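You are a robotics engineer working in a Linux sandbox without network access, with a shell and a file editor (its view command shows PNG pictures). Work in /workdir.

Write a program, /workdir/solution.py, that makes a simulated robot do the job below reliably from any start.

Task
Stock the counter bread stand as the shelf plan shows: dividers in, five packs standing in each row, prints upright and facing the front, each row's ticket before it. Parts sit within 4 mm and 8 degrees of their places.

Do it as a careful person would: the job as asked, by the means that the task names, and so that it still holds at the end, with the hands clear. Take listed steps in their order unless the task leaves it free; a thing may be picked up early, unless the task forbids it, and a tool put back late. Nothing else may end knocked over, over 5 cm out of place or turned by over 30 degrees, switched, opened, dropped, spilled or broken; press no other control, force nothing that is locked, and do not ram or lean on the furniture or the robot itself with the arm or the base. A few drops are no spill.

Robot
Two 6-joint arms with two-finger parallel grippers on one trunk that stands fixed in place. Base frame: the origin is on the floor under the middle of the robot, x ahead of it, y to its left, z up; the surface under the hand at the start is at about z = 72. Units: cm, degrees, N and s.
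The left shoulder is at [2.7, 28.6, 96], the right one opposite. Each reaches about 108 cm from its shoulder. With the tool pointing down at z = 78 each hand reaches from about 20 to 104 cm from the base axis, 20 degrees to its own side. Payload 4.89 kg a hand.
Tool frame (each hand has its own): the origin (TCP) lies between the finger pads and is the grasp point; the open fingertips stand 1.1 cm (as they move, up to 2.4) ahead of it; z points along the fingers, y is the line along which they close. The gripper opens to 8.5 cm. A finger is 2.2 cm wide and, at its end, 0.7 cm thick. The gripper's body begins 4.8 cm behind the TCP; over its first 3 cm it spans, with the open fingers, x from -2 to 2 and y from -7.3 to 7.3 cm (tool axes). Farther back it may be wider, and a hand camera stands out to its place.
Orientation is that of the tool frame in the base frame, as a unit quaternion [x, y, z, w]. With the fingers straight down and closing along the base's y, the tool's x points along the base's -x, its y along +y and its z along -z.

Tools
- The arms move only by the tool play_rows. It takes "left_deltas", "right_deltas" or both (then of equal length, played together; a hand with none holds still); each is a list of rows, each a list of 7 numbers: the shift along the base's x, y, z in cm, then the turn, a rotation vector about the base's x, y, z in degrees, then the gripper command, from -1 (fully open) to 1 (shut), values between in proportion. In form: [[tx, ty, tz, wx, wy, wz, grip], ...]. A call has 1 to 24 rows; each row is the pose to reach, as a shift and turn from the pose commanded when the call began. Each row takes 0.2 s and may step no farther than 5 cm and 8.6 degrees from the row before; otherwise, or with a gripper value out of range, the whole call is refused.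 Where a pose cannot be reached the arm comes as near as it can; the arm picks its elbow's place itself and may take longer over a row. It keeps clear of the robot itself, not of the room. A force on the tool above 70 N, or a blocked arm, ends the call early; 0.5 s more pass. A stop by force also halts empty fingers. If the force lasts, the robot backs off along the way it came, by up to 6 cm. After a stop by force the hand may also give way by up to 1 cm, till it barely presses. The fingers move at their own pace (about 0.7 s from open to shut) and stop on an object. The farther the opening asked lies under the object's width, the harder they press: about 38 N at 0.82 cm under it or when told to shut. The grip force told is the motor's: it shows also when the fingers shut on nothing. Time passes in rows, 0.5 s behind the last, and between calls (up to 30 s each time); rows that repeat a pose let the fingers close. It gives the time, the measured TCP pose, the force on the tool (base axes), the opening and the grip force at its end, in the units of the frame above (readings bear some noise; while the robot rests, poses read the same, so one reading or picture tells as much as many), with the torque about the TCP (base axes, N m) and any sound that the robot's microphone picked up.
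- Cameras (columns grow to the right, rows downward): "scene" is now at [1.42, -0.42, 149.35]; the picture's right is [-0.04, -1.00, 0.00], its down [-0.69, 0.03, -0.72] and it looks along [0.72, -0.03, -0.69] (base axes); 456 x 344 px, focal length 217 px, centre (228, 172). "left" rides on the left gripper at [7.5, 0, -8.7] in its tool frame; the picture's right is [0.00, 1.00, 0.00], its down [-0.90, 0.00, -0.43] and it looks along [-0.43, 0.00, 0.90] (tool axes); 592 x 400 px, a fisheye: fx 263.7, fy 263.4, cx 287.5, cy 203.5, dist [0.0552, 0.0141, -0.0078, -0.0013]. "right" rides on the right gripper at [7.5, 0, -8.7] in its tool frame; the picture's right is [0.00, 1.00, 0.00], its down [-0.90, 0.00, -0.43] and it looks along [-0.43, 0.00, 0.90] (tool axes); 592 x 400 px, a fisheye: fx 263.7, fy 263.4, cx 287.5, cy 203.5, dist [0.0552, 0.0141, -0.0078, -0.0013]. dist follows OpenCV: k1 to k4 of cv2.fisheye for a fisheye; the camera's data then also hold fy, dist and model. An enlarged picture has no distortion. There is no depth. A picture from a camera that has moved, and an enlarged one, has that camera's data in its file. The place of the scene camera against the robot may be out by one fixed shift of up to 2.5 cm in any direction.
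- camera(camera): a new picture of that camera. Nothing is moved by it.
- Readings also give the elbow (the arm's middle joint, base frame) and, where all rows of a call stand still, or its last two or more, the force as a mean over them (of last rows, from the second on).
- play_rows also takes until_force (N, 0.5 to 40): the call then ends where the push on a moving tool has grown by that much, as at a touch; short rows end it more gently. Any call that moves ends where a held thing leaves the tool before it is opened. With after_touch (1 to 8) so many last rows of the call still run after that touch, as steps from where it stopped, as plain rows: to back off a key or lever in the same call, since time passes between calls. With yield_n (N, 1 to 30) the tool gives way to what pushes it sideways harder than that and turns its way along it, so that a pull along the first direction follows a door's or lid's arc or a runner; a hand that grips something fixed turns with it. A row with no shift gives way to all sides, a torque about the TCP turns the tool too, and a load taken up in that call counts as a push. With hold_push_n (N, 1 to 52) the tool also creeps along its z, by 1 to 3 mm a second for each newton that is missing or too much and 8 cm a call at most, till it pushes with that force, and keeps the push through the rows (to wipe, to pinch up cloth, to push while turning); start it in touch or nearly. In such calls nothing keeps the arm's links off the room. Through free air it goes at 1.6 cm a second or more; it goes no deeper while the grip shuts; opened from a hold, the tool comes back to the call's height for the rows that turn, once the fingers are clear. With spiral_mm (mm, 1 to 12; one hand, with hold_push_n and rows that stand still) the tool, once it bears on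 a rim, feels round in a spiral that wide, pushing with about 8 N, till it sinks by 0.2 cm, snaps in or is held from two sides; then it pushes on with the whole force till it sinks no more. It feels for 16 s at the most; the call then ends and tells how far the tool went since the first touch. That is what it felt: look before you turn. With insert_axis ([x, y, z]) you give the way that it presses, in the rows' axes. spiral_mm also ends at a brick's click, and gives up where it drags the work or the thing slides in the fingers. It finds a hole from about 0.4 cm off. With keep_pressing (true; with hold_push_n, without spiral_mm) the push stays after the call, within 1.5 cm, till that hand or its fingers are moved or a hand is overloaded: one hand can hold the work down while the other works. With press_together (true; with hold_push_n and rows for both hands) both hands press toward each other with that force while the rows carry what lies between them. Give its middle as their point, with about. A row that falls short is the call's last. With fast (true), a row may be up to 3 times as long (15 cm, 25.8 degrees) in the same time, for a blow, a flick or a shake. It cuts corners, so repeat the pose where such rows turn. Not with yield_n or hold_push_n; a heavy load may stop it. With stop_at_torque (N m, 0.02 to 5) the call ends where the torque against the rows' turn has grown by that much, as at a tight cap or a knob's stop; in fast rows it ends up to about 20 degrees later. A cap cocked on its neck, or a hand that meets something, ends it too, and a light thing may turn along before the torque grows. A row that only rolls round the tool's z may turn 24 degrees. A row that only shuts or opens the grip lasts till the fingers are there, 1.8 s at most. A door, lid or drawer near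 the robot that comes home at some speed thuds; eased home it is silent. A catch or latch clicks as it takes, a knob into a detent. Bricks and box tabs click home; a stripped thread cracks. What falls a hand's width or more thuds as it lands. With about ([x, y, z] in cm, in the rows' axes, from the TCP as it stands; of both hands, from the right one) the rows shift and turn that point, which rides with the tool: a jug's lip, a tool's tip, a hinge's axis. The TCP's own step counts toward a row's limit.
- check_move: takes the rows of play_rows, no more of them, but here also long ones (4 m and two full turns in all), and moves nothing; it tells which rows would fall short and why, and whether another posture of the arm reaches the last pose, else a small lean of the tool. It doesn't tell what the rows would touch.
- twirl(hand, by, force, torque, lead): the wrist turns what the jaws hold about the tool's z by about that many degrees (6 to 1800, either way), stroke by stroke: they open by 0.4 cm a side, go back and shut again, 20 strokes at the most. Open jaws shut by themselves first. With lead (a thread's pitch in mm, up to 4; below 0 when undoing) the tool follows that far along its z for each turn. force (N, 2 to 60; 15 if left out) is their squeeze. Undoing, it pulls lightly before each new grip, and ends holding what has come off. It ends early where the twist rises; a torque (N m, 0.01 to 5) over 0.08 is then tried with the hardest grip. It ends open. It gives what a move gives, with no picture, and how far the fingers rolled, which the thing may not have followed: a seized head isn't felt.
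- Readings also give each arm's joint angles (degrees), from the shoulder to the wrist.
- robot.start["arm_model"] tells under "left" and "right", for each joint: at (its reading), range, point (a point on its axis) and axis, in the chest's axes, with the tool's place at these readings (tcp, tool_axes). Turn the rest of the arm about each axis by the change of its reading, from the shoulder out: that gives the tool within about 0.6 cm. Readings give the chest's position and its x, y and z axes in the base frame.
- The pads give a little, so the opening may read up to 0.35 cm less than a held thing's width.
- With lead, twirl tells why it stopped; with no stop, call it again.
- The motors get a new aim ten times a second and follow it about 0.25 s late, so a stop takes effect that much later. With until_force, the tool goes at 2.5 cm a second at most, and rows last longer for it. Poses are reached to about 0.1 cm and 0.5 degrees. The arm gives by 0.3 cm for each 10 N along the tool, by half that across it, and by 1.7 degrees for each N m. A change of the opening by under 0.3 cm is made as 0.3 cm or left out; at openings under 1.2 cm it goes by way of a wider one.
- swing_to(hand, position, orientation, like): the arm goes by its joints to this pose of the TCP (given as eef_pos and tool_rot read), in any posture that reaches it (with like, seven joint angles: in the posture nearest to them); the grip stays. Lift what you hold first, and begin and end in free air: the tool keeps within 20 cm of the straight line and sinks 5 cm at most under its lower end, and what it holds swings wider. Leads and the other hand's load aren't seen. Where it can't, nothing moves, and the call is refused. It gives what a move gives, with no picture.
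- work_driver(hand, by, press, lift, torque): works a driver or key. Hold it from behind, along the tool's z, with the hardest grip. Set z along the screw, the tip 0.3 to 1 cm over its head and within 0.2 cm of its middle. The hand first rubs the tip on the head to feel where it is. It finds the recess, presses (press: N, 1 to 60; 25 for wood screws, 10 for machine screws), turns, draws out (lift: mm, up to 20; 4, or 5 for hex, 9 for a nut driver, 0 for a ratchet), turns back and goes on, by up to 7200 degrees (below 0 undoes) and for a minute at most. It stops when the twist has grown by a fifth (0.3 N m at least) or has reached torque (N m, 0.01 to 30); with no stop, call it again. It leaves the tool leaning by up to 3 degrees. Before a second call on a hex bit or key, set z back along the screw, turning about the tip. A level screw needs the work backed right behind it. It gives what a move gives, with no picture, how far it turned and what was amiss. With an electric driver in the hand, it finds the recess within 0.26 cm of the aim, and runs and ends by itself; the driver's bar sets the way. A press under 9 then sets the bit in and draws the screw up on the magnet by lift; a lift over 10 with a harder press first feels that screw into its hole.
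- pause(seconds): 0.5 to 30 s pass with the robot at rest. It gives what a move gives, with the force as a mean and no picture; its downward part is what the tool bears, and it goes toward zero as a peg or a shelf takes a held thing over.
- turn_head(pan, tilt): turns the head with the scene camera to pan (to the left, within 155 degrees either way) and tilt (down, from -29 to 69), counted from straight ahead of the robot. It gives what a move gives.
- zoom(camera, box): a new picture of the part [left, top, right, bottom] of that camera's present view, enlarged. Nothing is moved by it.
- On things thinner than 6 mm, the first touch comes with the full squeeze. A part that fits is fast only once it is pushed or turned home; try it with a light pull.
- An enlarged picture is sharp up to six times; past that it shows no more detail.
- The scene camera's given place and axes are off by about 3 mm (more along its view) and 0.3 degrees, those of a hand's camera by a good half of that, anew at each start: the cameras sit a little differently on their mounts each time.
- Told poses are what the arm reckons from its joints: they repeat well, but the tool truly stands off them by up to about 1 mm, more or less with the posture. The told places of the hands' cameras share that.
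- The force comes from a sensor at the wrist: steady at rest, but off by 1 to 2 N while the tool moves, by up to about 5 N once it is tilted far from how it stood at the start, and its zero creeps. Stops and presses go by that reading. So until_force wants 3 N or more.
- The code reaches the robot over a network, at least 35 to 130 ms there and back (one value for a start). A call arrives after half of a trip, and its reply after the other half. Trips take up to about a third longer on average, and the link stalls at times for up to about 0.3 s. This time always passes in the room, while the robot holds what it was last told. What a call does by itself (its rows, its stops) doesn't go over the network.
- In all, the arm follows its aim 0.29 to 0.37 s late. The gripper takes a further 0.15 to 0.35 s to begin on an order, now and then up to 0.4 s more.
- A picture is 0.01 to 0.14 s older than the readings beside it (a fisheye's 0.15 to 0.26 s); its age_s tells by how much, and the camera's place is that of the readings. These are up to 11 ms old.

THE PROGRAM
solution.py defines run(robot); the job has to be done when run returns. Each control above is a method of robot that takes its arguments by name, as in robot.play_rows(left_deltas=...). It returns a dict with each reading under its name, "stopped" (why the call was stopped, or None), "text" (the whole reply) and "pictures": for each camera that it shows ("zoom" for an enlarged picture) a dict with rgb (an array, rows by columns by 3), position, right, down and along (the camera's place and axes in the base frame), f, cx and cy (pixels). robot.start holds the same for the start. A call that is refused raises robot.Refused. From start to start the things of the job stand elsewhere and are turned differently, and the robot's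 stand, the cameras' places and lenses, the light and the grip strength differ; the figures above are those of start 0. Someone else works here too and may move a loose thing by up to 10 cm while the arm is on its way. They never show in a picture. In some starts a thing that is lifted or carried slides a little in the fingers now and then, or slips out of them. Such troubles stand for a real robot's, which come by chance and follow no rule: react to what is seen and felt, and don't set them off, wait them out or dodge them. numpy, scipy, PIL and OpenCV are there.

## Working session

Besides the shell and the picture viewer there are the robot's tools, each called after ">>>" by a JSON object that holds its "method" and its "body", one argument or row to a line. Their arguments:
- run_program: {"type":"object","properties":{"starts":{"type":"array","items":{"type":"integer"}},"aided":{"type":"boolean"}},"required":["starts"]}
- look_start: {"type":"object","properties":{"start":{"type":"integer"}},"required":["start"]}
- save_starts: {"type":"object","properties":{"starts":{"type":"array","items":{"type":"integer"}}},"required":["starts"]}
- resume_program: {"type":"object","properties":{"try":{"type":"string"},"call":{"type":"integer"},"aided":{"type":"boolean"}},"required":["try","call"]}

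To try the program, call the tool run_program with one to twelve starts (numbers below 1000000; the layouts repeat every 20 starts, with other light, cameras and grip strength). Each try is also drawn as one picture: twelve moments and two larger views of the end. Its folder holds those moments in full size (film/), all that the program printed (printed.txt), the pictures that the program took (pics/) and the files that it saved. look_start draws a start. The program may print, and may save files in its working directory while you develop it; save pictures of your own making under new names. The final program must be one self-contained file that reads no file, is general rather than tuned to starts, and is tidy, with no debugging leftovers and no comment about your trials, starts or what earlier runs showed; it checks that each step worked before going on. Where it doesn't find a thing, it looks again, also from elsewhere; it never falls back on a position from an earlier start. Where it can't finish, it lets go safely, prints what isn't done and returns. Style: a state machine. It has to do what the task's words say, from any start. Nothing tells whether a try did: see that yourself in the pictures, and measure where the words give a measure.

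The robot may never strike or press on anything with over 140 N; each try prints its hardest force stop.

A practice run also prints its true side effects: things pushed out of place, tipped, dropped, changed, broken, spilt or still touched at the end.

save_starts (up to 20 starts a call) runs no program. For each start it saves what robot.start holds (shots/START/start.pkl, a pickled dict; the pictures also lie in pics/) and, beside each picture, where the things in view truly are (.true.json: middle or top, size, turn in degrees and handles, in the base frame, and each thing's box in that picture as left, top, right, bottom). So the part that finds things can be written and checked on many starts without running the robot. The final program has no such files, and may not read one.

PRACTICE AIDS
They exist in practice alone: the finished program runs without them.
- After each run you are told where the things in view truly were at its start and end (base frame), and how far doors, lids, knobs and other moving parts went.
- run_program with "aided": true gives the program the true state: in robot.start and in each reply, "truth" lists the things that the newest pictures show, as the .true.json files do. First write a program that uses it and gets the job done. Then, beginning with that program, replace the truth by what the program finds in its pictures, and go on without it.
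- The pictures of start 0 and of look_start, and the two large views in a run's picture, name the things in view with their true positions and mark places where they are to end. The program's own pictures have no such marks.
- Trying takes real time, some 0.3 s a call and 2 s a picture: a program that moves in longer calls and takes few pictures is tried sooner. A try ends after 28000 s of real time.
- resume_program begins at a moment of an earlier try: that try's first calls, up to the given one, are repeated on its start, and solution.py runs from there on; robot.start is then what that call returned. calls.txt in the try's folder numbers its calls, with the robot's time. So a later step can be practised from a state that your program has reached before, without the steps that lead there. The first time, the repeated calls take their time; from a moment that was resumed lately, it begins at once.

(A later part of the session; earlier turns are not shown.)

```bash
cd /workdir/dev && cat src/f_cameras.py; sed -n 1,330p src/g_job.py
```

```text
# ---------------------------------------------------------------- cameras

CLOSE, WIDE, WIDEST = [118, 33, 458, 373], [88, 0, 488, 400], [48, 0, 528, 400]


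def white_point(pictures):
    """The colour of the counter top in the pictures."""
    top = np.array([(x, y, TABLE_Z) for x in range(52, 100) for y in range(-60, 60)], float)
    views = [View(picture, 1.0, np.eye(4)) for picture in pictures]
    pixels = np.concatenate([sample(view.colour, view.project(top)[None])[0, view.shows(top)] for view in views])
    low, high = np.percentile(pixels.min(1), [75, 92])
    return np.median(pixels[(pixels.min(1) >= low) & (pixels.min(1) <= high)], axis=0)


class HandCamera:
    """The camera on a hand. Its true seat is found from where it sees the open finger pads."""

    def __init__(self, hand):
        self.hand = hand
        self.white, self.correction = None, np.eye(4)

    def shoot(self, box):
        return self.hand.link.call("zoom", camera=self.hand.side, box=box)["pictures"]["zoom"]

    def calibrate(self):
        """Moves the open hand to its rest; the brightest of the pictures on the way leaves only the fingers dark."""
        hand, pictures, seats = self.hand, [], []
        inward = -np.sign(hand.rest[1, 3])
        for forward, yaw in ((22, 25), (10, -20), (0, 0), (5, 45), (0, -45)):
            hand.travel(shift(x=forward) @ hand.rest @ turn(z=-inward * yaw), FULL_OPENING)
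            pictures.append(self.shoot(CLOSE))
            seats.append(untwist(inverse(hand.pose) @ View(pictures[-1], 1.0, np.eye(4)).pose))
            if len(pictures) < 3:
                continue
            self.white = white_point(pictures)
            blend = dict(pictures[0], rgb=np.max([picture["rgb"] for picture in pictures], axis=0))
            view = View(blend, self.white, np.eye(4), FINGER_BACKS)
            view.pose = twist(np.mean(seats, axis=0))
            pads = fit([OPEN_PADS], [view], np.eye(4), [0.2] * 6, reaches=(18, 10, 5, 3))
            if pads.share > 0.6:
                self.correction = inverse(view.pose) @ inverse(pads.pose) @ view.pose
                return

    def true_up(self, stand):
        """Looks at the stand before and after half a turn of the wrist, and aims the camera so that both agree."""
        hand, middle, fits = self.hand, stand[:3, 3] + 4 * UP, []
        over = hand.viewpoint(middle, 27, 13, 0)
        for roll in () if over is None else (-90, 90):
            hand.travel(over @ turn(z=roll), 0.0)
            fits.append(fit([STAND, SLOTS], [self.look()], stand, [0.3, 0.3, 0.04, 0, 0, 0.6]))
        if fits and min(found.share for found in fits) > 0.6:
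            sideways = (fits[1].pose - fits[0].pose)[:3, 3] @ hand.pose[:3, 1] / 2
            aim = turn(x=np.degrees(sideways / apply(inverse(hand.pose), middle)[2]))
            self.correction = inverse(CAMERA_ON_TOOL) @ aim @ CAMERA_ON_TOOL @ self.correction
            note("aim", sideways, fits[0].share, fits[1].share)

    def look(self, box=None):
        screens = gripper_boxes(self.hand.pose, self.hand.opening) + self.hand.tall_things
        return View(self.shoot(box or WIDE), self.white, self.correction, screens)


class SceneCamera:
    """The head camera. Its views are put together from enlarged tiles."""

    ZOOM = 4

    def __init__(self, link):
        self.link = link
        self.correction = np.eye(4)

    def look(self, points, screens=()):
        whole = self.link.call("camera", camera="scene")["pictures"]["scene"]
        plain = View(whole, 1.0, self.correction)
        tile = plain.size // self.ZOOM
        pixels = np.clip(plain.project(points), 0, plain.size)
        counts = np.maximum(np.ceil(np.ptp(pixels, axis=0) / tile), 1).astype(int)
        corner = np.clip((pixels.min(0) + pixels.max(0) - counts * tile) // 2, 0, plain.size - counts * tile)
        tiles = [[self.tile(corner + tile * (column, row), tile) for column in range(counts[0])]
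                 for row in range(counts[1])]
        joined = dict(tiles[0][0], rgb=np.vstack([np.hstack([each["rgb"] for each in row]) for row in tiles]))
        return View(joined, white_point([whole]), self.correction, screens)

    def tile(self, corner, size):
        box = [int(edge) for edge in (*corner, *(corner + size))]
        return self.link.call("zoom", camera="scene", box=box)["pictures"]["zoom"]

    def calibrate(self, view, stand):
        """Shifts the camera, and this view of it, so that it sees the stand where a hand has measured it."""
        seen = fit([STAND], [view], slide(STAND, view, stand, 5).pose, [1.5, 1.5, 1.5, 0, 0, 0.3])
        if seen.share > 0.7:
            change = inverse(view.pose) @ stand @ inverse(seen.pose) @ view.pose
            self.correction, view.pose = self.correction @ change, view.pose @ change


# ---------------------------------------------------------------- what is known of the counter

# seat: the part's pose in the stand's axes.
Task = collections.namedtuple("Task", "part seat")
# A part's way in one grip. in_the_air: seat is then a pose in the base frame; aside, touches: see Planner.first_leg.
Leg = collections.namedtuple("Leg", "cost hand grip seat in_the_air aside touches", defaults=[False, 0.0, 0])

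COUNTER = np.array([(x, y, TABLE_Z + z) for x, z in ((EDGE_X, 0), (118, 28)) for y in (-72, 66)])
SWEEP = [np.array([x, y * way, TABLE_Z + 3]) for x, way in ((65, 1), (90, -1)) for y in (-50, -25, 0, 25, 50)]
MEETINGS = [shift(68, 0, TABLE_Z + 30) @ turn(z=yaw) @ turn(x=roll)
            for yaw in range(0, 360, 15) for roll in (0, -20, 20, -45, 45)]


class GiveUp(Exception):
    pass


class Counter:
    """The stand with the parts that are in it, and the shelf plan behind it."""

    def __init__(self):
        self.stand = self.plan = self.order = None
        self.placed = []

    def stand_sightings(self, view):
        guesses = headed_all_ways(view.spots("slate", TABLE_Z + 3, 25), shift(z=-3), 15)
        fits = search([STAND], view, guesses, 15, [3, 3, 1.5, 0, 0, 8])
        return [shift(z=TABLE_Z - pose[2, 3]) @ pose for pose in distinct(fits, 0.55, 10)]

    def read_plan(self, view):
        """Finds the card, and reads the rows' colours off it from left to right."""
        label = shift(z=-4.3) @ PLAN_LEAN @ shift(y=-PLAN_COLUMNS[1])
        guesses = [shift(*spot) @ turn(z=angle) @ label
                   for spot in view.spots("yellow", TABLE_Z + 4.4, 8) for angle in range(-45, 46, 15)]
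        for card in distinct(search(PLAN, view, guesses, 6, [3, 3, 0.3, 0, 0, 10]), 0.65, 0)[:1]:
            stripes = [apply(card, [(0, y + 1.1, z) for z in range(9, 24)]) for y in PLAN_COLUMNS]
            order = [max(COLOURS, key=lambda colour: view.painted(colour, stripe)) for stripe in stripes]
            if len(set(order)) == 3:
                self.plan, self.order = card, order
        return self.plan is not None

    def plan_boxes(self):
        return [] if self.plan is None else [(self.plan, *PLAN_BOX)]

    def part_boxes(self, margin=0.0, but=None):
        return [task.part.box(self.stand @ task.seat, margin) for task in self.placed if task is not but]

    def stand_boxes(self):
        return [(self.stand, *box) for box in STAND_BOXES]

    def obstacles(self):
        return [*self.plan_boxes(), *self.stand_boxes(), *self.part_boxes()]

    def in_stand(self, pose):
        return count_inside(pose[:3, 3], [(self.stand, (-14, -19, 0), (13, 19, 14))]) > 0

    def over(self, part, seat, offset):
        """A part's pose this far, in the stand's axes, off where it is set down in a seat."""
        seat = part.as_set_down(seat)
        place = shift(*seat[:3, 3])
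        return self.stand @ place @ offset @ inverse(place) @ seat

    def way_in(self, part, seat):
        """The poses that a hand has to allow for when it brings a part into a seat."""
        offsets = [shift(z=1.5) @ part.entry, *(offset for offset, _ in part.way_down)]
        leant = [offset @ turn(y=-part.play_in_hand[4]) for offset in offsets]
        return [self.over(part, seat, offset) for offset in (np.eye(4), *offsets, *leant)]

    def fit_stand(self, view, guess, spread, screens=()):
        """Fits the stand's outline together with the slots, or the dividers in them."""
        dividers = [task for task in self.placed if isinstance(task.part, Divider)]
        shapes = [STAND, *(Shape("white edge", [apply(seat, part.shapes[0].faces[0])]) for part, seat in dividers)]
        hidden = [*screens, *((guess, *box) for box in SIDE_BOXES * (len(dividers) == 2)),
                  *(task.part.box(guess @ task.seat, (0.3, 0, 0)) for task in self.placed[2:])]
        return fit(shapes + [SLOTS] * (len(dividers) < 2), [view], guess, spread, hidden)

    def shows_seated(self, task, views):
        part, seat = task.part, self.stand @ task.seat
        found = fit(part.shapes, views, seat, part.play_in_seat, self.stand_boxes() + self.part_boxes(-0.3, task))
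        return found.share > part.least_share / 2 and part.is_in(seat, found.pose)

    def tasks(self):
        """The job in the plan's order. The middle row comes last, so that packs can change hands in it."""
        divider, packs = Divider(), [Pack(colour) for colour in self.order]
        return ([Task(divider, shift(1.9, y, 4.9)) for y in SLOT_Y]
                + [Task(packs[row], shift(8.78 - 3.65 * place, ROW_Y[row], 5.7) @ turn(y=15))
                   for row in (0, 2, 1) for place in range(5)]
                + [Task(Ticket(colour), shift(-12.25, y, 3.0)) for colour, y in zip(self.order, ROW_Y)])

    def stops(self, part):
        """Free seats where a part can be left for another hand or grip."""
        def count(y):
            return sum(isinstance(task.part, type(part)) and abs(task.seat[1, 3] - y) < 3 for task in self.placed)

        if isinstance(part, Pack):
            return [shift(-6.5, y, 5.7) for y in ROW_Y if count(y) < 4]
        if isinstance(part, Ticket):
            return [shift(-12.25, y, 3.0) @ turn(z=yaw) for y in ROW_Y if not count(y) for yaw in (0, 180)]
        return []


def raised(tool, distance):
    """The tool drawn upward in the plane of its pads."""
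    return shift(*(distance * frame(UP, tool[:3, 1])[:3, 0])) @ tool


def cheapest(legs):
    return min([Leg(np.inf, None, None, None), *legs], key=lambda leg: leg.cost)


class Planner:
    """Finds the easiest way to bring a part to its seat: straight, by way of a stop, or from hand to hand."""

    def __init__(self, counter, hands, task):
        part = self.part = task.part
        self.hands, self.obstacles = hands, counter.obstacles()

        def legs_into(seat):
            return [Leg(cost, *hold, seat) for hold, cost in self.holds(counter.way_in(part, seat), part.grips).items()]

        straight = [leg for symmetry in part.symmetries for leg in legs_into(task.seat @ symmetry)]
        self.legs = list(straight)
        for legs in map(legs_into, counter.stops(part)):
            onward = self.joined({(leg.hand, leg.grip): leg.cost for leg in legs}, straight)
            self.legs += [leg._replace(cost=leg.cost + 3 + onward.cost) for leg in legs]

    def holds(self, poses, grips, clearance=3.5):
        """What it costs to hold the part in all these poses, for each hand and grip that can."""
        costs = {}
        for grip in grips:
            tools, corners = [pose @ grip.pose for pose in poses], gripper_corners(grip.width + self.part.let_go)
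            corners, slant = np.array([apply(tool, corners) for tool in tools]), angle_between(tools[0][:3, 2], -UP)
            if slant > 60 or corners[..., 2].min() < TABLE_Z + clearance or count_inside(corners, self.obstacles):
                continue
            for hand in self.hands:
                spare = min(map(hand.arm.spare, [shift(z=max(TRAVEL_Z - tools[0][2, 3], 8)) @ tools[0], *tools]))
                if spare > 0.4:
                    across = abs(tools[0][1, 3] - hand.arm.base[1])
                    costs[hand, grip] = grip.cost / 2 + slant / 30 + max(0.0, 1 - spare / 2) + across / 100
        return costs

    @staticmethod
    def joined(holds, legs):
        """The cheapest of the legs that begin with one of the holds."""
        return cheapest(leg._replace(cost=leg.cost + holds.get((leg.hand, leg.grip), np.inf)) for leg in legs)

    def first_leg(self, source, crowd, failures):
        """The leg that takes the part up, if possible by a grip that hasn't failed yet.

        A stray part has a crowd of points round it. To touch fewer, the open fingers may come down a little aside."""
        part, pose = self.part, self.part.as_gripped(source)
        grips, clearance = (part.grips, 3.5) if crowd is None else (part.grips + part.edge_grips, 0.6)
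        legs = []
        for (hand, grip), cost in self.holds([pose], grips, clearance).items():
            onward = [self.offer(hand, grip)] if grip in part.edge_grips else self.legs
            leg, tool = self.joined({(hand, grip): cost + 2 * failures[grip]}, onward), pose @ grip.pose
            if crowd is None:
                legs.append(leg)
                continue
            pinched = count_inside(crowd, gripper_boxes(tool, grip.width))
            for aside in np.array([0, -0.5, 0.5]) * (grip.ajar - grip.width - 0.5 * (not grip.soft)):
                touches = (pinched + 2 * count_inside(crowd, hand_boxes(tool @ shift(y=aside), grip.ajar))) / 3
                legs.append(leg._replace(cost=leg.cost + touches / 6 + abs(aside), aside=aside, touches=touches))
        return cheapest(legs)

    def way_out(self, source, crowd):
        """The hand that drags a stray part into the open, its pose with the fingertips in the part, and the shift."""
        part, ways = self.part, [(np.inf, None, None, None)]
        margin, top = 1.0 * (part.half > part.half.min()), part.body(source)[:, 2].max() - source[2, 3]
        for angle in range(0, 360, 30):
            spot = shift(*source[:3, 3]) @ turn(z=angle) @ shift(x=-part.half[2] / 2)
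            holds = {hold: cost + count_inside(crowd, gripper_boxes(shift(z=top) @ spot @ hold[1].pose, 0.0)) / 6
                     for hold, cost in self.holds([shift(z=top) @ spot], FINGERTIPS, 0.6).items()}
            bumps = 0
            for distance in (3, 6, 9, 12) if holds else ():
                way, (hand, grip) = shift(*(distance * spot[:3, 0])), min(holds, key=holds.get)
                moved = part.as_gripped(way @ source)
                bumps += count_inside(crowd, [part.box(moved)]) / 30
                cramped = count_inside(crowd, [part.box(moved, margin), part.box(moved, 3 * margin)]) / 60
                cramped += 8 * (not self.holds([moved], part.edge_grips, 0.6)) + max(EDGE_X + 7 - moved[0, 3], 0)
                ways.append((holds[hand, grip] + distance + bumps + cramped, hand, spot @ grip.pose, way))
        return min(ways, key=lambda way: way[0])[1:]

    def offer(self, hand, grip):
        """The leg that ends with the part held out to the other hand."""
        inward, grips = (1, -1.2 * np.sign(hand.arm.base[1]), -0.1), self.grips_beside(grip)
        offers = [Leg(8 + angle_between((pose @ grip.pose)[:3, 2], inward) / 12, hand, grip, pose, True)
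                  for pose in MEETINGS]
        return cheapest(leg._replace(cost=leg.cost + self.take_over(leg, grips).cost)
                        for leg in offers if leg.cost < 11.5 and hand.arm.spare(leg.seat @ grip.pose) > 2)

    def grips_beside(self, first):
        """The grips by which a second hand can take the part without touching the first."""
        body = np.concatenate([filled(pose, np.subtract(low, 0.35), np.add(high, 0.35))
                               for pose, low, high in hand_boxes(first.pose, first.width)])
        return [grip for grip in self.part.grips if not count_inside(body, hand_boxes(grip.pose, grip.ajar))]

    def take_over(self, offer, grips):
        """The leg by which the other hand takes what is held out."""
        return self.joined(self.holds([offer.seat], grips), [leg for leg in self.legs if leg.hand is not offer.hand])


# ---------------------------------------------------------------- the state machine

class Job:
    """Each state is a method that does one step, checks it and returns the next state."""

    VISITS = 20

    def __init__(self, robot):
        self.link = Link(robot)
        self.hands = [Hand(self.link, side) for side in ("left", "right")]
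        self.cameras = {hand: HandCamera(hand) for hand in self.hands}
        self.scene = SceneCamera(self.link)
        self.counter = Counter()
        self.todo, self.undone = [], []
        self.visits, self.failures = collections.Counter(), collections.Counter()   # of states, of grips; per task
        self.overview = None                          # the newest view of the whole counter
        self.loose = collections.defaultdict(list)    # the poses of the parts to take, the next one first
        self.last_seen = []                           # spots at which to look first
        self.seen = None                              # the pose of a part that was set down or traced
        self.crowd = None                             # boxes of the things round it, if it was traced
        self.hand, self.leg = self.hands[0], None     # the hand over the counter, and what is planned for the part
        self.held = self.taken_at = None              # the part's pose in the tool's axes; the tool's when taking it up
        self.probe = np.eye(4)                        # a shift of the seat, found by touch or by trial

    def run(self):
        state = self.prepare
        while state:
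            self.visits[state] += 1
            try:
                if self.visits[state] > self.VISITS:
                    raise GiveUp(f"the step '{state.__name__}' does not succeed")
                state = state()
            except (GiveUp, self.link.robot.Refused) as reason:
                print(f"Trouble: {reason}.")
                state = None if state in (self.give_up, self.inspect) else self.give_up
        undone = [task.part.name for task in self.undone + self.todo] if self.counter.order else ["the whole job"]
        print(f"Not done: {', '.join(undone)}." if undone else "The stand is stocked.")

    # -- helpers

    @property
    def task(self):
        return self.todo[0]

    @property
    def part(self):
        return self.task.part

    def begin_task(self):
        self.visits.clear()
        self.failures.clear()
        self.crowd, self.last_seen = None, []

    def planner(self):
        return Planner(self.counter, self.hands, self.task)

    def use(self, hand):
        """Only one hand works over the counter at a time."""
        if hand is not self.hand:
            self.hand.park()
            self.hand = hand
        return hand

    def look(self, box=None):
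        return self.cameras[self.hand].look(box)

    def views_of(self, spots, distance, glance=13, yaw=0):
        """One view after the other of the spots, each from the free hand on its side."""
        free = [hand for hand in self.hands if self.held is None or hand is not self.leg.hand]
        for index, spot in enumerate(spots):
            if any(np.linalg.norm(spot - other) < 5 for other in spots[:index]):
                continue
            for hand in sorted(free, key=lambda hand: abs(hand.arm.base[1] - spot[1]) - 20 * (hand is self.hand)):
                pose = hand.viewpoint(spot, distance, glance, yaw)
                if pose is not None and not self.use(hand).travel(pose, FULL_OPENING):
                    yield self.look()
                    break

    def look_over_counter(self):
        self.hand.park()
        self.overview = self.scene.look(COUNTER, self.counter.plan_boxes())
        return self.overview

    def loose_parts(self, view, expected=None):
        """The parts of the present kind that are not in their seats. A file of packs goes on beyond the view."""
        view.screens += self.counter.part_boxes(0.2)
        poses = [pose for pose in self.part.sightings(view, expected)
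                 if not count_inside(pose[:3, 3], self.counter.part_boxes(0.3) + self.counter.plan_boxes())]
        while isinstance(self.part, Pack) and 0 < len(poses) < sum(task.part is self.part for task in self.todo):
            poses.append(levelled(poses[-1]) @ shift(x=CARTON_PITCH) @ turn(y=15))
        return poses

    def traced(self, spots):
        """Looks from three sides at one spot after the other, till the part shows there in whatever posture."""
        part, counter = self.part, self.counter
        for spot in spots if part.skin else []:
            views = [view for yaw in (-100, 0, 100) for view in self.views_of([spot], 28, max(part.glance, 25), yaw)]
            if len(views) < 2:
                continue
            known = [(other.skin, counter.stand @ seat) for other, seat in counter.placed if other.skin]
            found = locate(part.skin, views, strewn(spot, 12), known + [(part.skin, pose) for pose in self.loose[part]])
            note("part", part.name, found.share, found.pose)
            if found.share > part.least_evidence:
                self.seen, self.last_seen = part.right_way_up(found.pose, views), [found.pose[:3, 3]]
                self.crowd = self.crowd_round(self.seen, views)
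                return True
        return False

    def crowd_round(self, pose, views):
        """Points in the things that stand round a part."""
        bodies = [kind.body(other) for kind in dict.fromkeys(task.part for task in self.todo)
                  for other in self.loose[kind] or kind.sightings(views[1]) if apart(other, pose)[0] > 3]
        fixed = [filled(*box) for box in self.counter.obstacles()]
        points = np.concatenate([woodwork(views, pose[:3, 3]), *bodies, *fixed])
        beyond = np.abs(apply(inverse(pose), points)) - self.part.half
        return points[(beyond.max(1) > 0) & (beyond.max(1) < 15)]

    def holding(self):
        return self.leg.hand.holds(self.leg.grip)

    def seize(self, leg, pose):
        """Goes down over a part and closes the fingers on it. If they don't hold it, they come up again."""
        hand, grip = leg.hand, leg.grip
        pose = pose @ shift(*(leg.aside * grip.pose[:3, 1]))
        tool = pose @ grip.pose
        short = np.inf if hand.go(raised(tool, 4.5), 1.5) else hand.feel(tool, 0.15)
        if short < 0.9:
            if short:
```

```bash
cd /workdir/dev && sed -n 330,700p src/g_job.py
```

```text
            if short:
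                short += 0.15
                hand.go(raised(tool, short))
            hand.close(grip)
            note("seize", short, hand.opening, hand.squeeze, hand.force)
            if hand.holds(grip):
                self.leg, self.held = leg, inverse(raised(tool, short)) @ pose
                return True
            hand.grip(grip.ajar)
        hand.go(raised(tool, 8), 2)
        self.failures[grip] += 1
        return False

    def measure_stand(self, view, screens=()):
        """Brings the stand's pose up to date; False if the view doesn't show it near its last place."""
        found = self.counter.fit_stand(view, self.counter.stand, [0.3, 0.3, 0.04, 0, 0, 0.6], screens)
        note("stand", found.share, found.pose)
        if found.share > 0.6:
            self.counter.stand = shift(z=TABLE_Z - found.pose[2, 3]) @ found.pose
        return found.share > 0.6

    def measure_part(self, place):
        """Measures the part's pose near a place in the stand; False if it doesn't show there."""
        part, counter, view = self.part, self.counter, self.look()
        self.measure_stand(view, [part.box(counter.stand @ place, (1, 0, 0))])
        found = fit(part.shapes, [view], counter.stand @ place, part.play_in_seat, counter.stand_boxes())
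        note("part", part.name, found.share, found.pose)
        self.seen, self.crowd, self.last_seen = found.pose, None, [found.pose[:3, 3]]
        return found.share > part.least_share

    def tool_for(self, offset):
        """The tool's pose that has the held part this far off its seat, in the stand's axes."""
        return self.counter.over(self.part, self.leg.seat, self.probe @ offset) @ inverse(self.held)

    def lookout(self):
        """Beside the seat and over everything, with the camera between the slots or straight over a divider."""
        stand, over = self.counter.stand, self.tool_for(shift(z=14.4 - self.leg.seat[2, 3]))
        camera = inverse(stand) @ over @ CAMERA_ON_TOOL
        for y in [0] if isinstance(self.part, Divider) else sorted(SLOT_Y, key=lambda y: abs(y - camera[1, 3])):
            pose = shift(*((y - camera[1, 3]) * stand[:3, 1])) @ over
            if abs(y + 25 * camera[1, 2]) < 18 and self.hand.arm.spare(pose) > 0.5 and self.hand.passes(pose):
                return pose
        return over

    def height_over(self, offset):
        return (self.hand.pose - self.tool_for(offset))[2, 3]

    # -- states

    def prepare(self):
        for hand in self.hands:
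            self.cameras[hand].calibrate()
            hand.park()
        return self.survey

    def survey(self):
        """Finds the stand with the scene camera, or else with a hand's, and measures it from close by."""
        counter, overview = self.counter, self.look_over_counter()
        views = itertools.chain([overview], self.views_of(SWEEP[:5], 45))
        for rough in itertools.chain.from_iterable(map(counter.stand_sightings, views)):
            for view in self.views_of([rough[:3, 3]], 36):
                counter.stand = fit([STAND], [view], slide(STAND, view, rough, 14).pose, [2, 2, 0.1, 0, 0, 3],
                                    reaches=(24, 12, 6, 3)).pose
                if self.measure_stand(view):
                    self.scene.calibrate(overview, counter.stand)
                    return self.choose if counter.order else self.read_plan
        raise GiveUp("the stand is not to be found")

    def read_plan(self):
        counter = self.counter
        views = itertools.chain([self.overview], self.views_of([spot + (10, 0, 8) for spot in SWEEP[5:]], 45, 60))
        if not any(map(counter.read_plan, views)):
            raise GiveUp("the shelf plan is not to be found")
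        for hand in self.hands:
            hand.tall_things = counter.plan_boxes()
        self.todo = counter.tasks()
        self.begin_task()
        return self.true_up

    def true_up(self):
        for hand in sorted(self.hands, key=lambda hand: hand is not self.hand):
            self.cameras[self.use(hand)].true_up(self.counter.stand)
        return self.choose

    def choose(self):
        if not self.todo:
            return self.inspect
        if self.held is not None:
            return self.carry
        return self.approach if self.loose[self.part] else self.find

    def find(self):
        """Has a hand look where the part was last, where the scene camera gives a clue, and at last all over."""
        again, self.crowd = self.visits[self.find] > 1, None
        if again:
            self.look_over_counter()
        self.overview.screens = self.counter.plan_boxes() + self.counter.part_boxes(0.5)
        spots = self.last_seen + self.part.clues(self.overview)
        for group in (spots, SWEEP) if again else (spots,):
            for view in self.views_of(group, 27, self.part.glance):
                self.loose[self.part] = self.loose_parts(view)
                if self.loose[self.part]:
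                    return self.approach
            if again and self.traced(group):
                return self.judge
        if again:
            raise GiveUp(f"a {self.part.name} is not to be found")
        return self.find

    def approach(self):
        """Picks a hand and a grip, and hovers over the part.

        One that has fallen into a tight spot is dragged out; one that can't be had waits till its fellows are gone."""
        poses, failures = self.loose[self.part], sum(self.failures.values())
        self.leg = self.planner().first_leg(poses[0], self.crowd, self.failures)
        fallen = self.crowd is not None and self.leg.grip not in self.part.grips
        if fallen and self.visits[self.drag] < failures + 3 * (self.leg.cost == np.inf or self.leg.touches > 4):
            return self.drag
        if len(poses) > 1 and (self.leg.cost == np.inf or failures > 2) and not self.counter.in_stand(poses[0]):
            poses.pop(0)
            self.failures.clear()
            self.crowd = None
            return self.approach
        if self.leg.cost == np.inf:
            raise GiveUp(f"no hand can bring the {self.part.name} to its place")
        note("leg", self.leg.hand.side, (self.part.grips + self.part.edge_grips).index(self.leg.grip), self.leg.cost, self.leg.aside, self.leg.touches, len(poses))
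        hover = raised(self.part.as_gripped(poses[0]) @ self.leg.grip.pose, 8)
        if self.use(self.leg.hand).travel(hover, self.leg.grip.ajar):
            self.failures[self.leg.grip] += 1
            return self.approach
        return self.aim if self.crowd is None else self.grasp

    def drag(self):
        """Rests the shut fingers lightly on a fallen part, and draws it along."""
        hand, tool, way = self.planner().way_out(self.loose[self.part][0], self.crowd)
        if hand is None or self.use(hand).travel(raised(tool, 10), 0.0):
            return self.approach
        self.last_seen = [(way @ self.loose[self.part].pop(0))[:3, 3]]
        hand.go(raised(tool, 4.5), 1.5)
        hand.feel(raised(tool, -1), 0.1)
        note("drag", self.leg.cost, self.leg.touches, way[:2, 3], (hand.pose - tool)[2, 3])
        hand.play([hand.pose] * 4 + hand.line(hand.pose, way @ hand.pose, 0.2), hold_push_n=3)
        note("dragged", hand.force, (hand.pose - tool)[:3, 3])
        hand.go(raised(hand.pose, 8), 1.5)
        return self.trace

    def aim(self):
        """Looks again, and goes on only if the part is right under the fingers."""
        (source, *others), view = self.loose[self.part], self.look()
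        if self.counter.in_stand(source):
            found = fit(self.part.shapes, [view], source, self.part.play_in_seat)
            seen = [found.pose, *others] if found.share > 0.4 else []
        else:
            seen = self.loose_parts(view, source)
        self.loose[self.part], self.last_seen = seen, [source[:3, 3]]
        if not seen:
            return self.trace
        note("part", self.part.name, 1, seen[0])
        return self.grasp if near(levelled(seen[0]), levelled(source), 1.5, 6) else self.approach

    def grasp(self):
        source = self.loose[self.part].pop(0)
        self.last_seen = [source[:3, 3]]
        if not self.seize(self.leg, self.part.as_gripped(source)):
            return self.trace
        self.taken_at = self.hand.pose
        return self.carry

    def carry(self):
        hand, leg = self.use(self.leg.hand), self.leg
        hand.go(shift(z=3) @ hand.pose, 1)
        stopped = self.holding() and hand.travel(leg.seat @ inverse(self.held) if leg.in_the_air else self.lookout())
        if not self.holding():
            return self.lost
        if stopped:
            return self.carry
        return self.check_offer if leg.in_the_air else self.align

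    def check_offer(self):
        """The other hand looks at what is held out; if it is held otherwise than thought, it is held out anew."""
        giver = self.leg
        self.hand = next(hand for hand in self.hands if hand is not giver.hand)
        patience = self.visits[self.check_offer]
        if self.traced([giver.seat[:3, 3]]) and not near(self.seen, giver.seat, 0.6 + patience / 5, 10 + 5 * patience):
            held = inverse(giver.hand.pose) @ self.seen
            leg = self.planner().offer(giver.hand, dataclasses.replace(giver.grip, pose=inverse(held)))
            if leg.cost == np.inf:
                raise GiveUp(f"the {self.part.name} cannot change hands")
            self.leg, self.held = leg, held
            return self.carry
        return self.take_over if self.holding() else self.lost

    def take_over(self):
        giver, planner = self.leg, self.planner()
        taker = planner.take_over(giver, planner.grips_beside(giver.grip))
        if taker.hand.travel(raised(giver.seat @ taker.grip.pose, 8), taker.grip.ajar):
            return self.check_offer
        if not self.seize(taker, giver.seat):
            return self.check_offer
        giver.hand.grip(giver.grip.ajar)
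        giver.hand.go(giver.hand.pose @ shift(z=-10), 1)
        giver.hand.park()
        return self.carry

    def align(self):
        """Measures the stand, and the part in the fingers, in one picture."""
        view, tool = self.look(WIDEST if isinstance(self.part, Divider) else WIDE), self.hand.pose
        if not self.measure_stand(view, [self.part.box(tool @ self.held, 0.4)]) and not self.visits[self.survey]:
            return self.survey
        found = self.part.fit_in_hand(view, tool @ self.held)
        note("part", self.part.name, found.share, found.pose)
        if found.share > 0.3:
            self.held = inverse(tool) @ found.pose
        return self.enter

    def enter(self):
        """Brings the part to just over its seat."""
        hand, part = self.hand, self.part
        self.probe = shift(*part.probes[self.visits[self.back_out] % len(part.probes)])
        entry = self.tool_for(part.entry)
        if hand.follow([(shift(z=max(self.height_over(part.entry), 0)) @ entry, 2), (entry, 1.5)]):
            return self.back_out
        return self.perch if isinstance(part, Divider) else self.insert

    def perch(self):
        """Stands a divider in its slots with its nose on the front wall, and grips it anew in case it has slid."""
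        hand, perch = self.hand, self.part.perch
        hand.go(self.tool_for(shift(z=1) @ perch), 0.4, until_force=5)
        short = hand.feel(self.tool_for(shift(z=-0.7) @ perch), 0.15)
        note("sag", self.height_over(perch), hand.force)
        if not 0 < short < 3.5:
            return self.back_out
        hand.grip(self.leg.grip.ajar)
        hand.go(self.tool_for(perch), 0.4, until_force=5)
        hand.close(self.leg.grip)
        return self.feel_wall

    def feel_wall(self):
        """Lifts the divider a little and backs it up to the stand's back wall, till it gets no farther."""
        start, wall, beyond = (self.tool_for(nose_down(5, x, 5.0)) for x in (-0.7, 0, 1.3))
        if self.hand.go(start, 0.7):
            return self.back_out
        if self.hand.feel(beyond, 0.06) > 1.3:
            self.hand.feel(beyond, 0.06)
        felt = (self.hand.pose - wall)[:3, 3] @ self.counter.stand[:3, 0]
        note("wall", felt, self.hand.force)
        self.probe = shift(x=felt - 0.04) @ self.probe
        return self.insert if self.holding() else self.lost

    def insert(self):
        part = self.part
        self.hand.follow([(self.tool_for(pose), step) for pose, step in part.way_down], until_force=part.push)
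        note("in", (self.hand.pose - self.tool_for(np.eye(4)))[:3, 3], self.hand.force)
        height = self.height_over(np.eye(4))
        if self.holding() and height < 0.6:
            return self.release
        return self.feel_slot if self.holding() and height < 1.6 and isinstance(part, Ticket) else self.back_out

    def feel_slot(self):
        """A ticket that stands on its holder's rim feels round for the slot."""
        self.hand.play([self.hand.pose] * 2, hold_push_n=6, spiral_mm=4, insert_axis=[0, 0, -1])
        off = (self.hand.pose - self.tool_for(np.eye(4)))[:3, 3] @ self.counter.stand[:3, :3]
        note("in", off, self.hand.force)
        self.probe = shift(*off[:2]) @ self.probe
        return self.release if self.holding() and off[2] < 0.45 else self.back_out

    def back_out(self):
        """The part has caught on something: it is lifted, and brought up again."""
        if not self.holding():
            return self.lost
        self.hand.go(shift(z=max(1 - self.height_over(self.part.entry), 0)) @ self.hand.pose, 1)
        return self.carry

    def release(self):
        hand, part = self.hand, self.part
        upright, self.held = self.tool_for(np.eye(4)), None
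        hand.grip(self.leg.grip.width + part.let_go)
        hand.follow([(shift(z=lift) @ upright, step) for lift, step in ((1.7, 0.35), (3.8, 0.7), (9, 2))])
        return self.verify

    def verify(self):
        place = self.part.as_set_down(self.leg.seat)
        return self.judge if self.measure_part(place) else self.trace

    def judge(self):
        """A part that is not in its seat is taken up again; a pack in its seat has to lean like its fellows."""
        if not self.part.is_in(self.counter.stand @ self.task.seat, self.seen):
            self.loose[self.part].insert(0, self.seen)
            return self.approach
        if isinstance(self.part, Pack) and not 9 < roll_and_lean(self.seen)[1] < 21.5 and self.visits[self.lean] < 3:
            return self.lean
        return self.tick_off

    def lean(self):
        """With the shut fingers, tips an upright pack back, or pushes in the foot of one that slouches."""
        hand, grip, stand = self.use(self.leg.hand), self.leg.grip, self.counter.stand
        middle = shift(*self.seen[:3, 3]) @ turn(z=heading(stand))

        def at(x, z):
            return middle @ shift(x, 0, z) @ grip.pose

        if roll_and_lean(self.seen)[1] < 15:
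            height, end = 1.5, 0.3 * self.visits[self.lean] - 1.75
        else:
            height, end = -0.5, (inverse(middle) @ stand @ self.task.seat)[0, 3] - 2.6
        hand.travel(at(-3.2, 8), 0.0)
        hand.go(at(-3.2, 3.5), 1)
        hand.follow([(at(-3.2, height), 0.5), (at(end, height), 0.25)], until_force=4)
        hand.follow([(at(end - 0.4, height + 0.5), 0.5), (at(end + 1.4, 9), 2)])
        hand.grip(grip.ajar)
        return self.judge if self.measure_part(self.task.seat) else self.trace

    def tick_off(self):
        self.counter.placed.append(self.todo.pop(0))
        self.begin_task()
        return self.choose

    def lost(self):
        """The part has left the fingers."""
        self.held, self.last_seen = None, [np.append(self.leg.hand.pose[:2, 3], TABLE_Z + 3)]
        self.use(self.leg.hand)
        return self.trace

    def trace(self):
        """Looks for the part in any posture near where it was last."""
        return self.judge if self.traced(self.last_seen) else self.find

    def give_up(self):
        """Puts back what is held, and goes on without this kind of part if the rest can do without it."""
        if self.held is not None:
            hand = self.use(self.leg.hand)
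            hand.travel(shift(z=8) @ self.taken_at)
            hand.go(self.taken_at, 0.4, until_force=4)
            hand.grip(self.leg.grip.ajar)
            self.held = None
        dropped = [task for task in self.todo if task.part is self.part or isinstance(self.part, Divider)]
        self.undone += dropped
        self.todo = self.todo[len(dropped):]
        self.begin_task()
        return self.choose

    def inspect(self):
        """Takes a last look, in case a pack was disturbed after it had been placed."""
        counter = self.counter
        packs = [task for task in counter.placed if isinstance(task.part, Pack)]
        if packs:
            spots = [apply(counter.stand, (-3, y, 5)) for y in SLOT_Y]
            views = list(self.views_of(spots, 27, 25, heading(counter.stand)))
            if views and self.measure_stand(views[-1]):
                self.undone += [task for task in packs if not counter.shows_seated(task, views)]
        self.hand.park()


def run(robot):
    Job(robot).run()
```

```bash
cd /workdir/dev && cat ed.py h.py b.sh z_log.py x7.py t62.py; ls /workdir; ls /workdir/runs 2>/dev/null | tail -30
```

```text
def sub(f,a,b):
    import glob
    f=glob.glob('/workdir/dev/src/'+f+'_*.py')[0] if len(f)==1 else f
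    s=open(f).read();assert s.count(a)==1,(f,a,s.count(a));open(f,'w').write(s.replace(a,b))
def between(f,a,b,new):
    import glob
    s=open(glob.glob('/workdir/dev/src/'+f+'_*.py')[0]).read();i=s.index(a);j=s.index(b,i);sub(f,s[i:j],new)
# dev harness
import pickle,glob,time,sys,os
for _f in sorted(glob.glob('/workdir/dev/src/*.py')): exec(compile(open(_f).read(),_f,'exec'))
note=lambda *a:None
np.set_printoptions(suppress=True,linewidth=220,precision=2)
ST=(1,3,4,8,10,11)
def wp(picture):
    pixels = cv2.GaussianBlur(picture["rgb"], (0, 0), 2).reshape(-1, 3)
    low, high = np.percentile(pixels.min(1), [75, 95])
    return np.median(pixels[(pixels.min(1) >= low) & (pixels.min(1) <= high)], axis=0)
def load(s): return pickle.load(open(f'/workdir/runs/009_start{s}/log.pkl','rb'))
def truth(p,name):
    o=[]
    for t in p['truth']:
        if name in t['name']:
            P=shift(*t['centre'])@turn(z=t['yaw']+90)
            if 'stand' in t['name']: P[2,3]=72
            if 'pack' in t['name']: P=P@turn(y=90-t['tilt'])
            o.append(P)
    return o
def overlay(view,items,scale=1,screens=(),reach=3):
    im=np.clip(view.colour*200,0,255).astype(np.uint8)[:,:,::-1].copy()
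    im=cv2.resize(im,None,fx=scale,fy=scale,interpolation=cv2.INTER_CUBIC)
    Q=lambda q:tuple(np.round(16*((q+.5)*scale-.5)).astype(int).tolist())
    for shape,pose in items:
        a,b=shape.contour(apply(inverse(pose),view.eye))
        for u,v in zip(view.project(apply(pose,a)),view.project(apply(pose,b))): cv2.line(im,Q(u),Q(v),(0,0,255),1,cv2.LINE_AA,4)
        for e in Outline(shape,pose,view,reach,screens).edges: cv2.circle(im,Q(e),14,(0,255,255),-1,cv2.LINE_AA,4)
    return im
def mont(ims,cols,out='/tmp/m.png'):
    h=max(i.shape[0] for i in ims);w=max(i.shape[1] for i in ims);rows=(len(ims)+cols-1)//cols
    M=np.zeros((rows*h,cols*w,3),np.uint8)
    for k,i in enumerate(ims):
        if i.ndim==2: i=np.dstack([np.clip(i*255,0,255).astype(np.uint8)]*3)
        M[k//cols*h:k//cols*h+i.shape[0],k%cols*w:k%cols*w+i.shape[1]]=i
    cv2.imwrite(out,M)
def err(P,T): return untwist(inverse(levelled(T))@P@inverse(T)@levelled(T))
def old(run):
    L=pickle.load(open(f'/workdir/runs/{run}/log.pkl','rb'))
    for p in L:
        if 'tcp' in p:
            T=shift(*p['tcp']);T[:3,:3]=Rotation.from_quat(p['q']).as_matrix();p['tool']=T
    return L
def resid(v,items,k=10,screens=(),reach=5):
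    im=overlay(v,[])
    for sh,P in items:
        o=Outline(sh,P,v,reach,screens)
        for e,n,r in zip(o.edges,o.normals,o.misses(P)): cv2.line(im,tuple(e.round().astype(int).tolist()),tuple((e-k*r*n).round().astype(int).tolist()),(0,0,255) if r<0 else (0,255,0))
    return im
PADSCR=[(turn(z=a),(-3,4.85,-2.3),(3,9,0.85)) for a in (0,180)]
def padcal(L,idx,side):
    w=wp(L[idx[1]]);comp=dict(L[idx[0]]);comp['rgb']=np.max([L[i]['rgb'] for i in idx],0)
    v=View(comp,w,np.eye(4));m=twist(np.mean([untwist(inverse(L[i]['hands'][side][0])@View(L[i],w,np.eye(4)).pose) for i in idx],0));v.pose=m
    v.screens=[(turn(z=a),(-3,4.85,-5),(3,9,0.85)) for a in (0,180)]+[(np.eye(4),(-1.3,-9,-2.7),(0,9,-2.3))]
    f=fit([OPEN_PADS],[v],np.eye(4),[.2,.2,.2,.2,.2,.2],reaches=(16,8,5,3))
    return w,inverse(m)@inverse(f.pose)@m
def calviews(s):
    L=load(s);C={'left':padcal(L,(6,7,8),'left'),'right':padcal(L,(12,13,14),'right'),'scene':(wp(L[4]),np.eye(4))}
    for p in L: p['view']=View(p,*C[p['cam']],gripper_boxes(*p['hands'][p['cam']]) if p['cam']!='scene' else ())
    return L
def modelfit(build,x0,sig,obs,rounds=4,reaches=(8,5,3)):
    """obs: (view, guess, spread, screens)"""
    x=np.array(x0,float);n=len(x)
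    for rd in range(rounds):
        sh=build(x);D=[build(x+0.01*e) for e in np.eye(n)]
        A=np.diag(1/np.array(sig)**2);b=(x-x0)/np.array(sig)**2;out=[];rms=[]
        for v,G,sp,scr in obs:
            f=fit(sh,[v],G,sp,scr,reaches);out.append(f);J=[];R=[];piv=levelled(G);rest=inverse(piv)@G;off=untwist(inverse(piv)@f.pose@inverse(rest))
            for k,s in enumerate(sh):
                o=Outline(s,f.pose,v,4,scr)
                if not len(o.points): continue
                d=s.ends-s.starts;t=np.clip(((o.points[:,None]-s.starts)*d).sum(2)/((d*d).sum(1)+1e-12),0,1)
                e=np.linalg.norm(s.starts+t[...,None]*d-o.points[:,None],axis=2).argmin(1);t=t[np.arange(len(e)),e][:,None]
                r=o.misses(f.pose);cols=[(o.misses(piv@twist(off+0.01*a)@rest)-r)/.01 for a in np.eye(6)]
                for dd in D:
                    o.points=dd[k].starts[e]*(1-t)+dd[k].ends[e]*t;cols.append((o.misses(f.pose)-r)/.01)
                J.append(np.column_stack(cols));R.append(r)
            if not J: continue
            J=np.vstack(J);R=np.concatenate(R);W=J.T/(1+R**2)/4;H=W@J;g=W@R;sp=np.maximum(sp,1e-3)
            H[:6,:6]+=np.diag(sp**-2.);g[:6]+=off/sp**2;K=H[6:,:6]@np.linalg.inv(H[:6,:6])
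            A+=H[6:,6:]-K@H[:6,6:];b+=g[6:]-K@g[:6];rms.append(np.median(abs(R)))
        x-=np.linalg.solve(A,b);print(rd,x,'med',np.mean(rms).round(2),'share',np.mean([f.share for f in out]).round(2))
    print('sd',np.sqrt(np.diag(np.linalg.inv(A))))
    return x,out
def scenecal(L):
    T=truth(L[6],'stand')[0];S=fit([STAND,SLOTS],[L[i]['view'] for i in (6,7,8,12,13,14)],T,[.5,.5,0,0,0,1]).pose
    V=[L[i]['view'] for i in range(1,6)]
    f=fit([STAND],V,slide(STAND,V[0],S,4).pose,[1.5,1.5,1.5,0,0,.3],reaches=(16,10,5,3))
    for i in range(6): L[i]['view'].pose=S@inverse(f.pose)@L[i]['view'].pose
    return S,f
def mosaic(L):
    ref=L[4]['view'];v=View(L[4],np.ones(3),np.eye(4));v.pose=ref.pose;v.centre=ref.centre+[450,220];v.size=np.array([1400,620])
    g=np.stack(np.meshgrid(np.arange(1400),np.arange(620)),-1);v.colour=np.zeros((620,1400,3),np.float32)
    for i in (0,1,2,5,3,4):
        u=L[i]['view'];q=(g-v.centre)/v.focal*u.focal+u.centre;ok=np.all((q>1)&(q<u.size-2),-1);v.colour[ok]=sample(u.colour,q)[ok]
    return v
class Run:
    def __init__(s,name):
        s.ev=pickle.load(open(glob.glob(f'/workdir/runs/{name}/log.pkl')[0],'rb'));s.v=[e for e in s.ev if e[0]=='view'];s.calls={e[1]:e[3] for e in s.ev if e[0]=='call'}
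    def view(s,i):
        _,p,w,c,scr,tr,tool,stand,state=s.v[i];p=dict(p,rgb=cv2.imdecode(p['rgb'],1)[:,:,::-1])
        v=View(p,w,c,scr);v.truth={'truth':tr};v.tool=tool;v.stand=stand;v.state=state;return v
    def notes(s,i):
        k=[j for j,e in enumerate(s.ev) if e is s.v[i]][0];o=[]
        for e in s.ev[k+1:]:
            if e[0]=='view': break
            if e[0]=='note': o.append(e[1:])
        return o
NAMES={'green':'soft roll pack','blue':'milk roll pack','pink':'bean roll pack'}
def packviews():
    "(tag, view, colour, true loose packs)"
    for r in ('015_start12','015_start1','015_start8','013_start7'):
        R=Run(r);first=None;done=collections.Counter()
        for i,e in enumerate(R.v):
            n=[x[1] for k in (i,i+1) if k<len(R.v) for x in R.notes(k) if x[0]=='part']
            if e[8] in('find','approach') and e[1]['f']<500 and (n and 'pack' in n[0][0] or r=='015_start1' and 90<i<97):
                v=R.view(i);c=n[0][0].split()[0] if n else 'blue';T=[t for t in truth(v.truth,NAMES[c]) if t[2,3]<76.5]
                if n and n[0][2][2,3]>76.5: continue
                if c=='pink':
                    if T: first=T[0]
                    if first is None: continue
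                    T=[shift(*(5.17*k*levelled(first)[:3,0]))@first for k in range(5)];k=min(range(5),key=lambda k:apart(T[k],n[0][2])[0]);T=T[k:]
                if T: yield (r,i,e[8]),v,c,T
#!/bin/bash
cd /workdir/dev
if [ "$1" = final ]; then cat src/*.py | grep -v '^ *note(' > ../solution.py; else cat src/*.py z_log.py "$@" > ../solution.py; fi
python -m pyflakes ../solution.py 2>/dev/null; python -c "import ast;ast.parse(open('/workdir/solution.py').read())"; wc -l ../solution.py


# ======== DEV LOGGER
import pickle,time,traceback
_EV=[];_OUT=[None];_J=[None];_TR=[None]
np.set_printoptions(suppress=True,precision=2,linewidth=200)
_N={'divider':'divider','green pack':'soft roll pack','blue pack':'milk roll pack','pink pack':'bean roll pack','green ticket':'soft roll ticket','blue ticket':'milk roll ticket','pink ticket':'bean roll ticket'}
def _truth(name):
    o=[]
    for t in _TR[0] or []:
        if name in t['name']:
            P=shift(*t['centre'])@turn(z=t['yaw']+90)
            if 'stand' in t['name']: P[2,3]=72
            o.append((P,t))
    return o
def _w(*a):
    if _OUT[0] is None: _OUT[0]=open('res.txt','w')
    print(*[round(float(x),2) if isinstance(x,(float,np.floating)) else x for x in a],file=_OUT[0],flush=True)
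def note(tag,*a):
    _EV.append(('note',tag,a))
    if tag=='stand':
        T=_truth('stand');P=a[1];_w('   stand',a[0],untwist(inverse(T[0][0])@P)[[0,1,2,5]] if T else (P[:3,3],round(heading(P),1)))
    elif tag=='part':
        P=a[2];T=sorted(_truth(_N[a[0]]),key=lambda t:apart(t[0],P)[0]);S=_J[0].counter.stand;r=untwist(inverse(levelled(P))@P)[3:5]
        e=''
        if T and apart(T[0][0],P)[0]<3: e='err %s dyaw %.1f truetilt %s'%(levelled(P)[:3,:3].T@(P-T[0][0])[:3,3],(heading(P)-heading(T[0][0])+90)%180-90,T[0][1]['tilt'])
        _w('   part',a[0],float(a[1]),'at',(inverse(S)@P)[:3,3],'roll,lean',r.round(1),'yaw %.1f'%heading(inverse(S)@P),e)
    elif tag in('in','sag'): _w('  ',tag,*a,_near())
    else: _w('  ',tag,*a)
def _near():
    J=_J[0];T=sorted(_truth(_N[J.part.name]),key=lambda t:apart(t[0],J.hand.pose)[0]);S=_truth('stand')
    if not T or not S: return ''
    S=shift(*S[0][0][:3,3])@turn(z=heading(J.counter.stand));P,t=T[0]
    return 'TRUE %s y%d t%d h%s'%((inverse(S)@P)[:3,3],heading(inverse(S)@P),t['tilt'],t['foot_top_z'])
class _Proxy:
    def __init__(s,r): s.r=r;s.start=r.start;s.Refused=r.Refused;s.n=0;_TR[0]=r.start.get('truth')
    def __getattr__(s,name):
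        def f(**k):
            r=getattr(s.r,name)(**k);s.n+=1
            if r.get('truth'): _TR[0]=r['truth']
            _EV.append(('call',s.n,name,{a:b for a,b in r.items() if a not in('pictures','text')},[a for a in k]))
            if r.get('stopped'): _w('   STOP call',s.n,r['stopped'][:60],*[(r[h+'_eef_pos'],r[h+'_wrist_force']) for h in('left','right') if h+'_deltas' in k],_near() if 'left the tool' in r['stopped'] else '')
            if 'thud' in r['text']: _w('   THUD call',s.n)
            return r
        return f
_vi=View.__init__
def _view(s,picture,white,correction,screens=()):
    _vi(s,picture,white,correction,screens)
    if not np.isscalar(white):
        _EV.append(('view',dict(picture,rgb=cv2.imencode('.jpg',picture['rgb'][:,:,::-1],[1,96,cv2.IMWRITE_JPEG_SAMPLING_FACTOR,cv2.IMWRITE_JPEG_SAMPLING_FACTOR_444])[1]),white,correction,list(screens),_TR[0],_J[0].hand.pose,_J[0].counter.stand,_J[0].state))
        _w('   view',sum(e[0]=='view' for e in _EV)-1)
def run(robot):
    View.__init__=_view
    p=_Proxy(robot);job=_J[0]=Job(p);t0=time.time();job.state=''
    import inspect
    src=inspect.getsource(Job) if False else None
    names=[n for n in vars(Job) if not n.startswith('_')];names=names[names.index('prepare'):]
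    def wrap(n,f):
        def g(*a):
            job.state=n
            _w(n,job.part.name if job.todo else '',len(job.counter.placed),'call',p.n,'t',job.link.readings.get('time_s'),*a);_EV.append(('state',n));return f(*a)
        g.__name__=n;return g
    for n in names: setattr(job,n,wrap(n,getattr(job,n)))
    try: job.run()
    except Exception: _w(traceback.format_exc());print('CRASH')
    finally:
        try:
            if job.counter.stand is not None:
                v=job.scene.look(apply(job.counter.stand,[(x,y,z) for x in(-15,14) for y in(-20,20) for z in(0,10)]))
                cv2.imwrite('end.png',np.clip(v.colour[:,:,::-1]*200,0,255).astype(np.uint8))
                if _TR[0]:
                    S=_truth('stand')[0][0]
                    for n in _N.values(): _w('END',n,*['(%.1f %.1f %.1f y%d t%d)'%(*(inverse(S)@P)[:3,3],heading(inverse(S)@P),t['tilt']) for P,t in _truth(n)])
        except Exception: _w(traceback.format_exc())
        _w('real',time.time()-t0);pickle.dump(_EV,open('log.pkl','wb'))

_tasks=Counter.tasks
Counter.tasks=lambda s:_tasks(s)[:2]
Job.inspect=lambda s:None
_call=Link.call
def _lcall(s,c,**k):
    r=_call(s,c,**k)
    if _J[0].state in('enter','perch','feel_wall','insert','back_out','release'):
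        S=_truth('stand');S=shift(*S[0][0][:3,3])@turn(z=heading(_J[0].counter.stand)) if S else _J[0].counter.stand
        H=inverse(S)@_J[0].hand.pose@inverse(_J[0].held if _J[0].held is not None else np.eye(4))
        _w('   T',_near(),'hand',H[:3,3],round(heading(H),1),_J[0].hand.force@S[:3,:3],np.array(_J[0].hand.reading('ft_torque'))@S[:3,:3])
    return r
Link.call=_lcall
import glob,re,sys
for f in sorted(glob.glob('/workdir/runs/%s_start*/res.txt'%sys.argv[1])):
    o=[]
    for l in open(f):
        w=l.replace('[',' ').replace(']',' ').split()
        if l[0]!=' ':
            if 'pack' in l: break
            if w[0]=='tick_off': o.append('|')
        elif w[0]=='sag' and abs(float(w[1]))>.3: o.append('s'+w[1])
        elif w[0]=='wall': o.append('w'+w[1])
        elif w[0]=='in' and float(w[3])>.3: o.append('IN'+w[3])
    print(f[14:17],f.split('start')[1][:2],*o[:14])
dev
pics
runs
shots
solution.py
start0
030_start41
030_start42
030_start43
030_start44
030_start45
030_start46
030_start47
030_start48
030_start49
030_start50
030_start51
031_start40
031_start43
031_start51
032_start11
032_start13
032_start19
032_start5
033_start52
033_start53
033_start54
033_start55
033_start56
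033_start57
033_start58
033_start59
033_start60
033_start61
033_start63
033_start64
```

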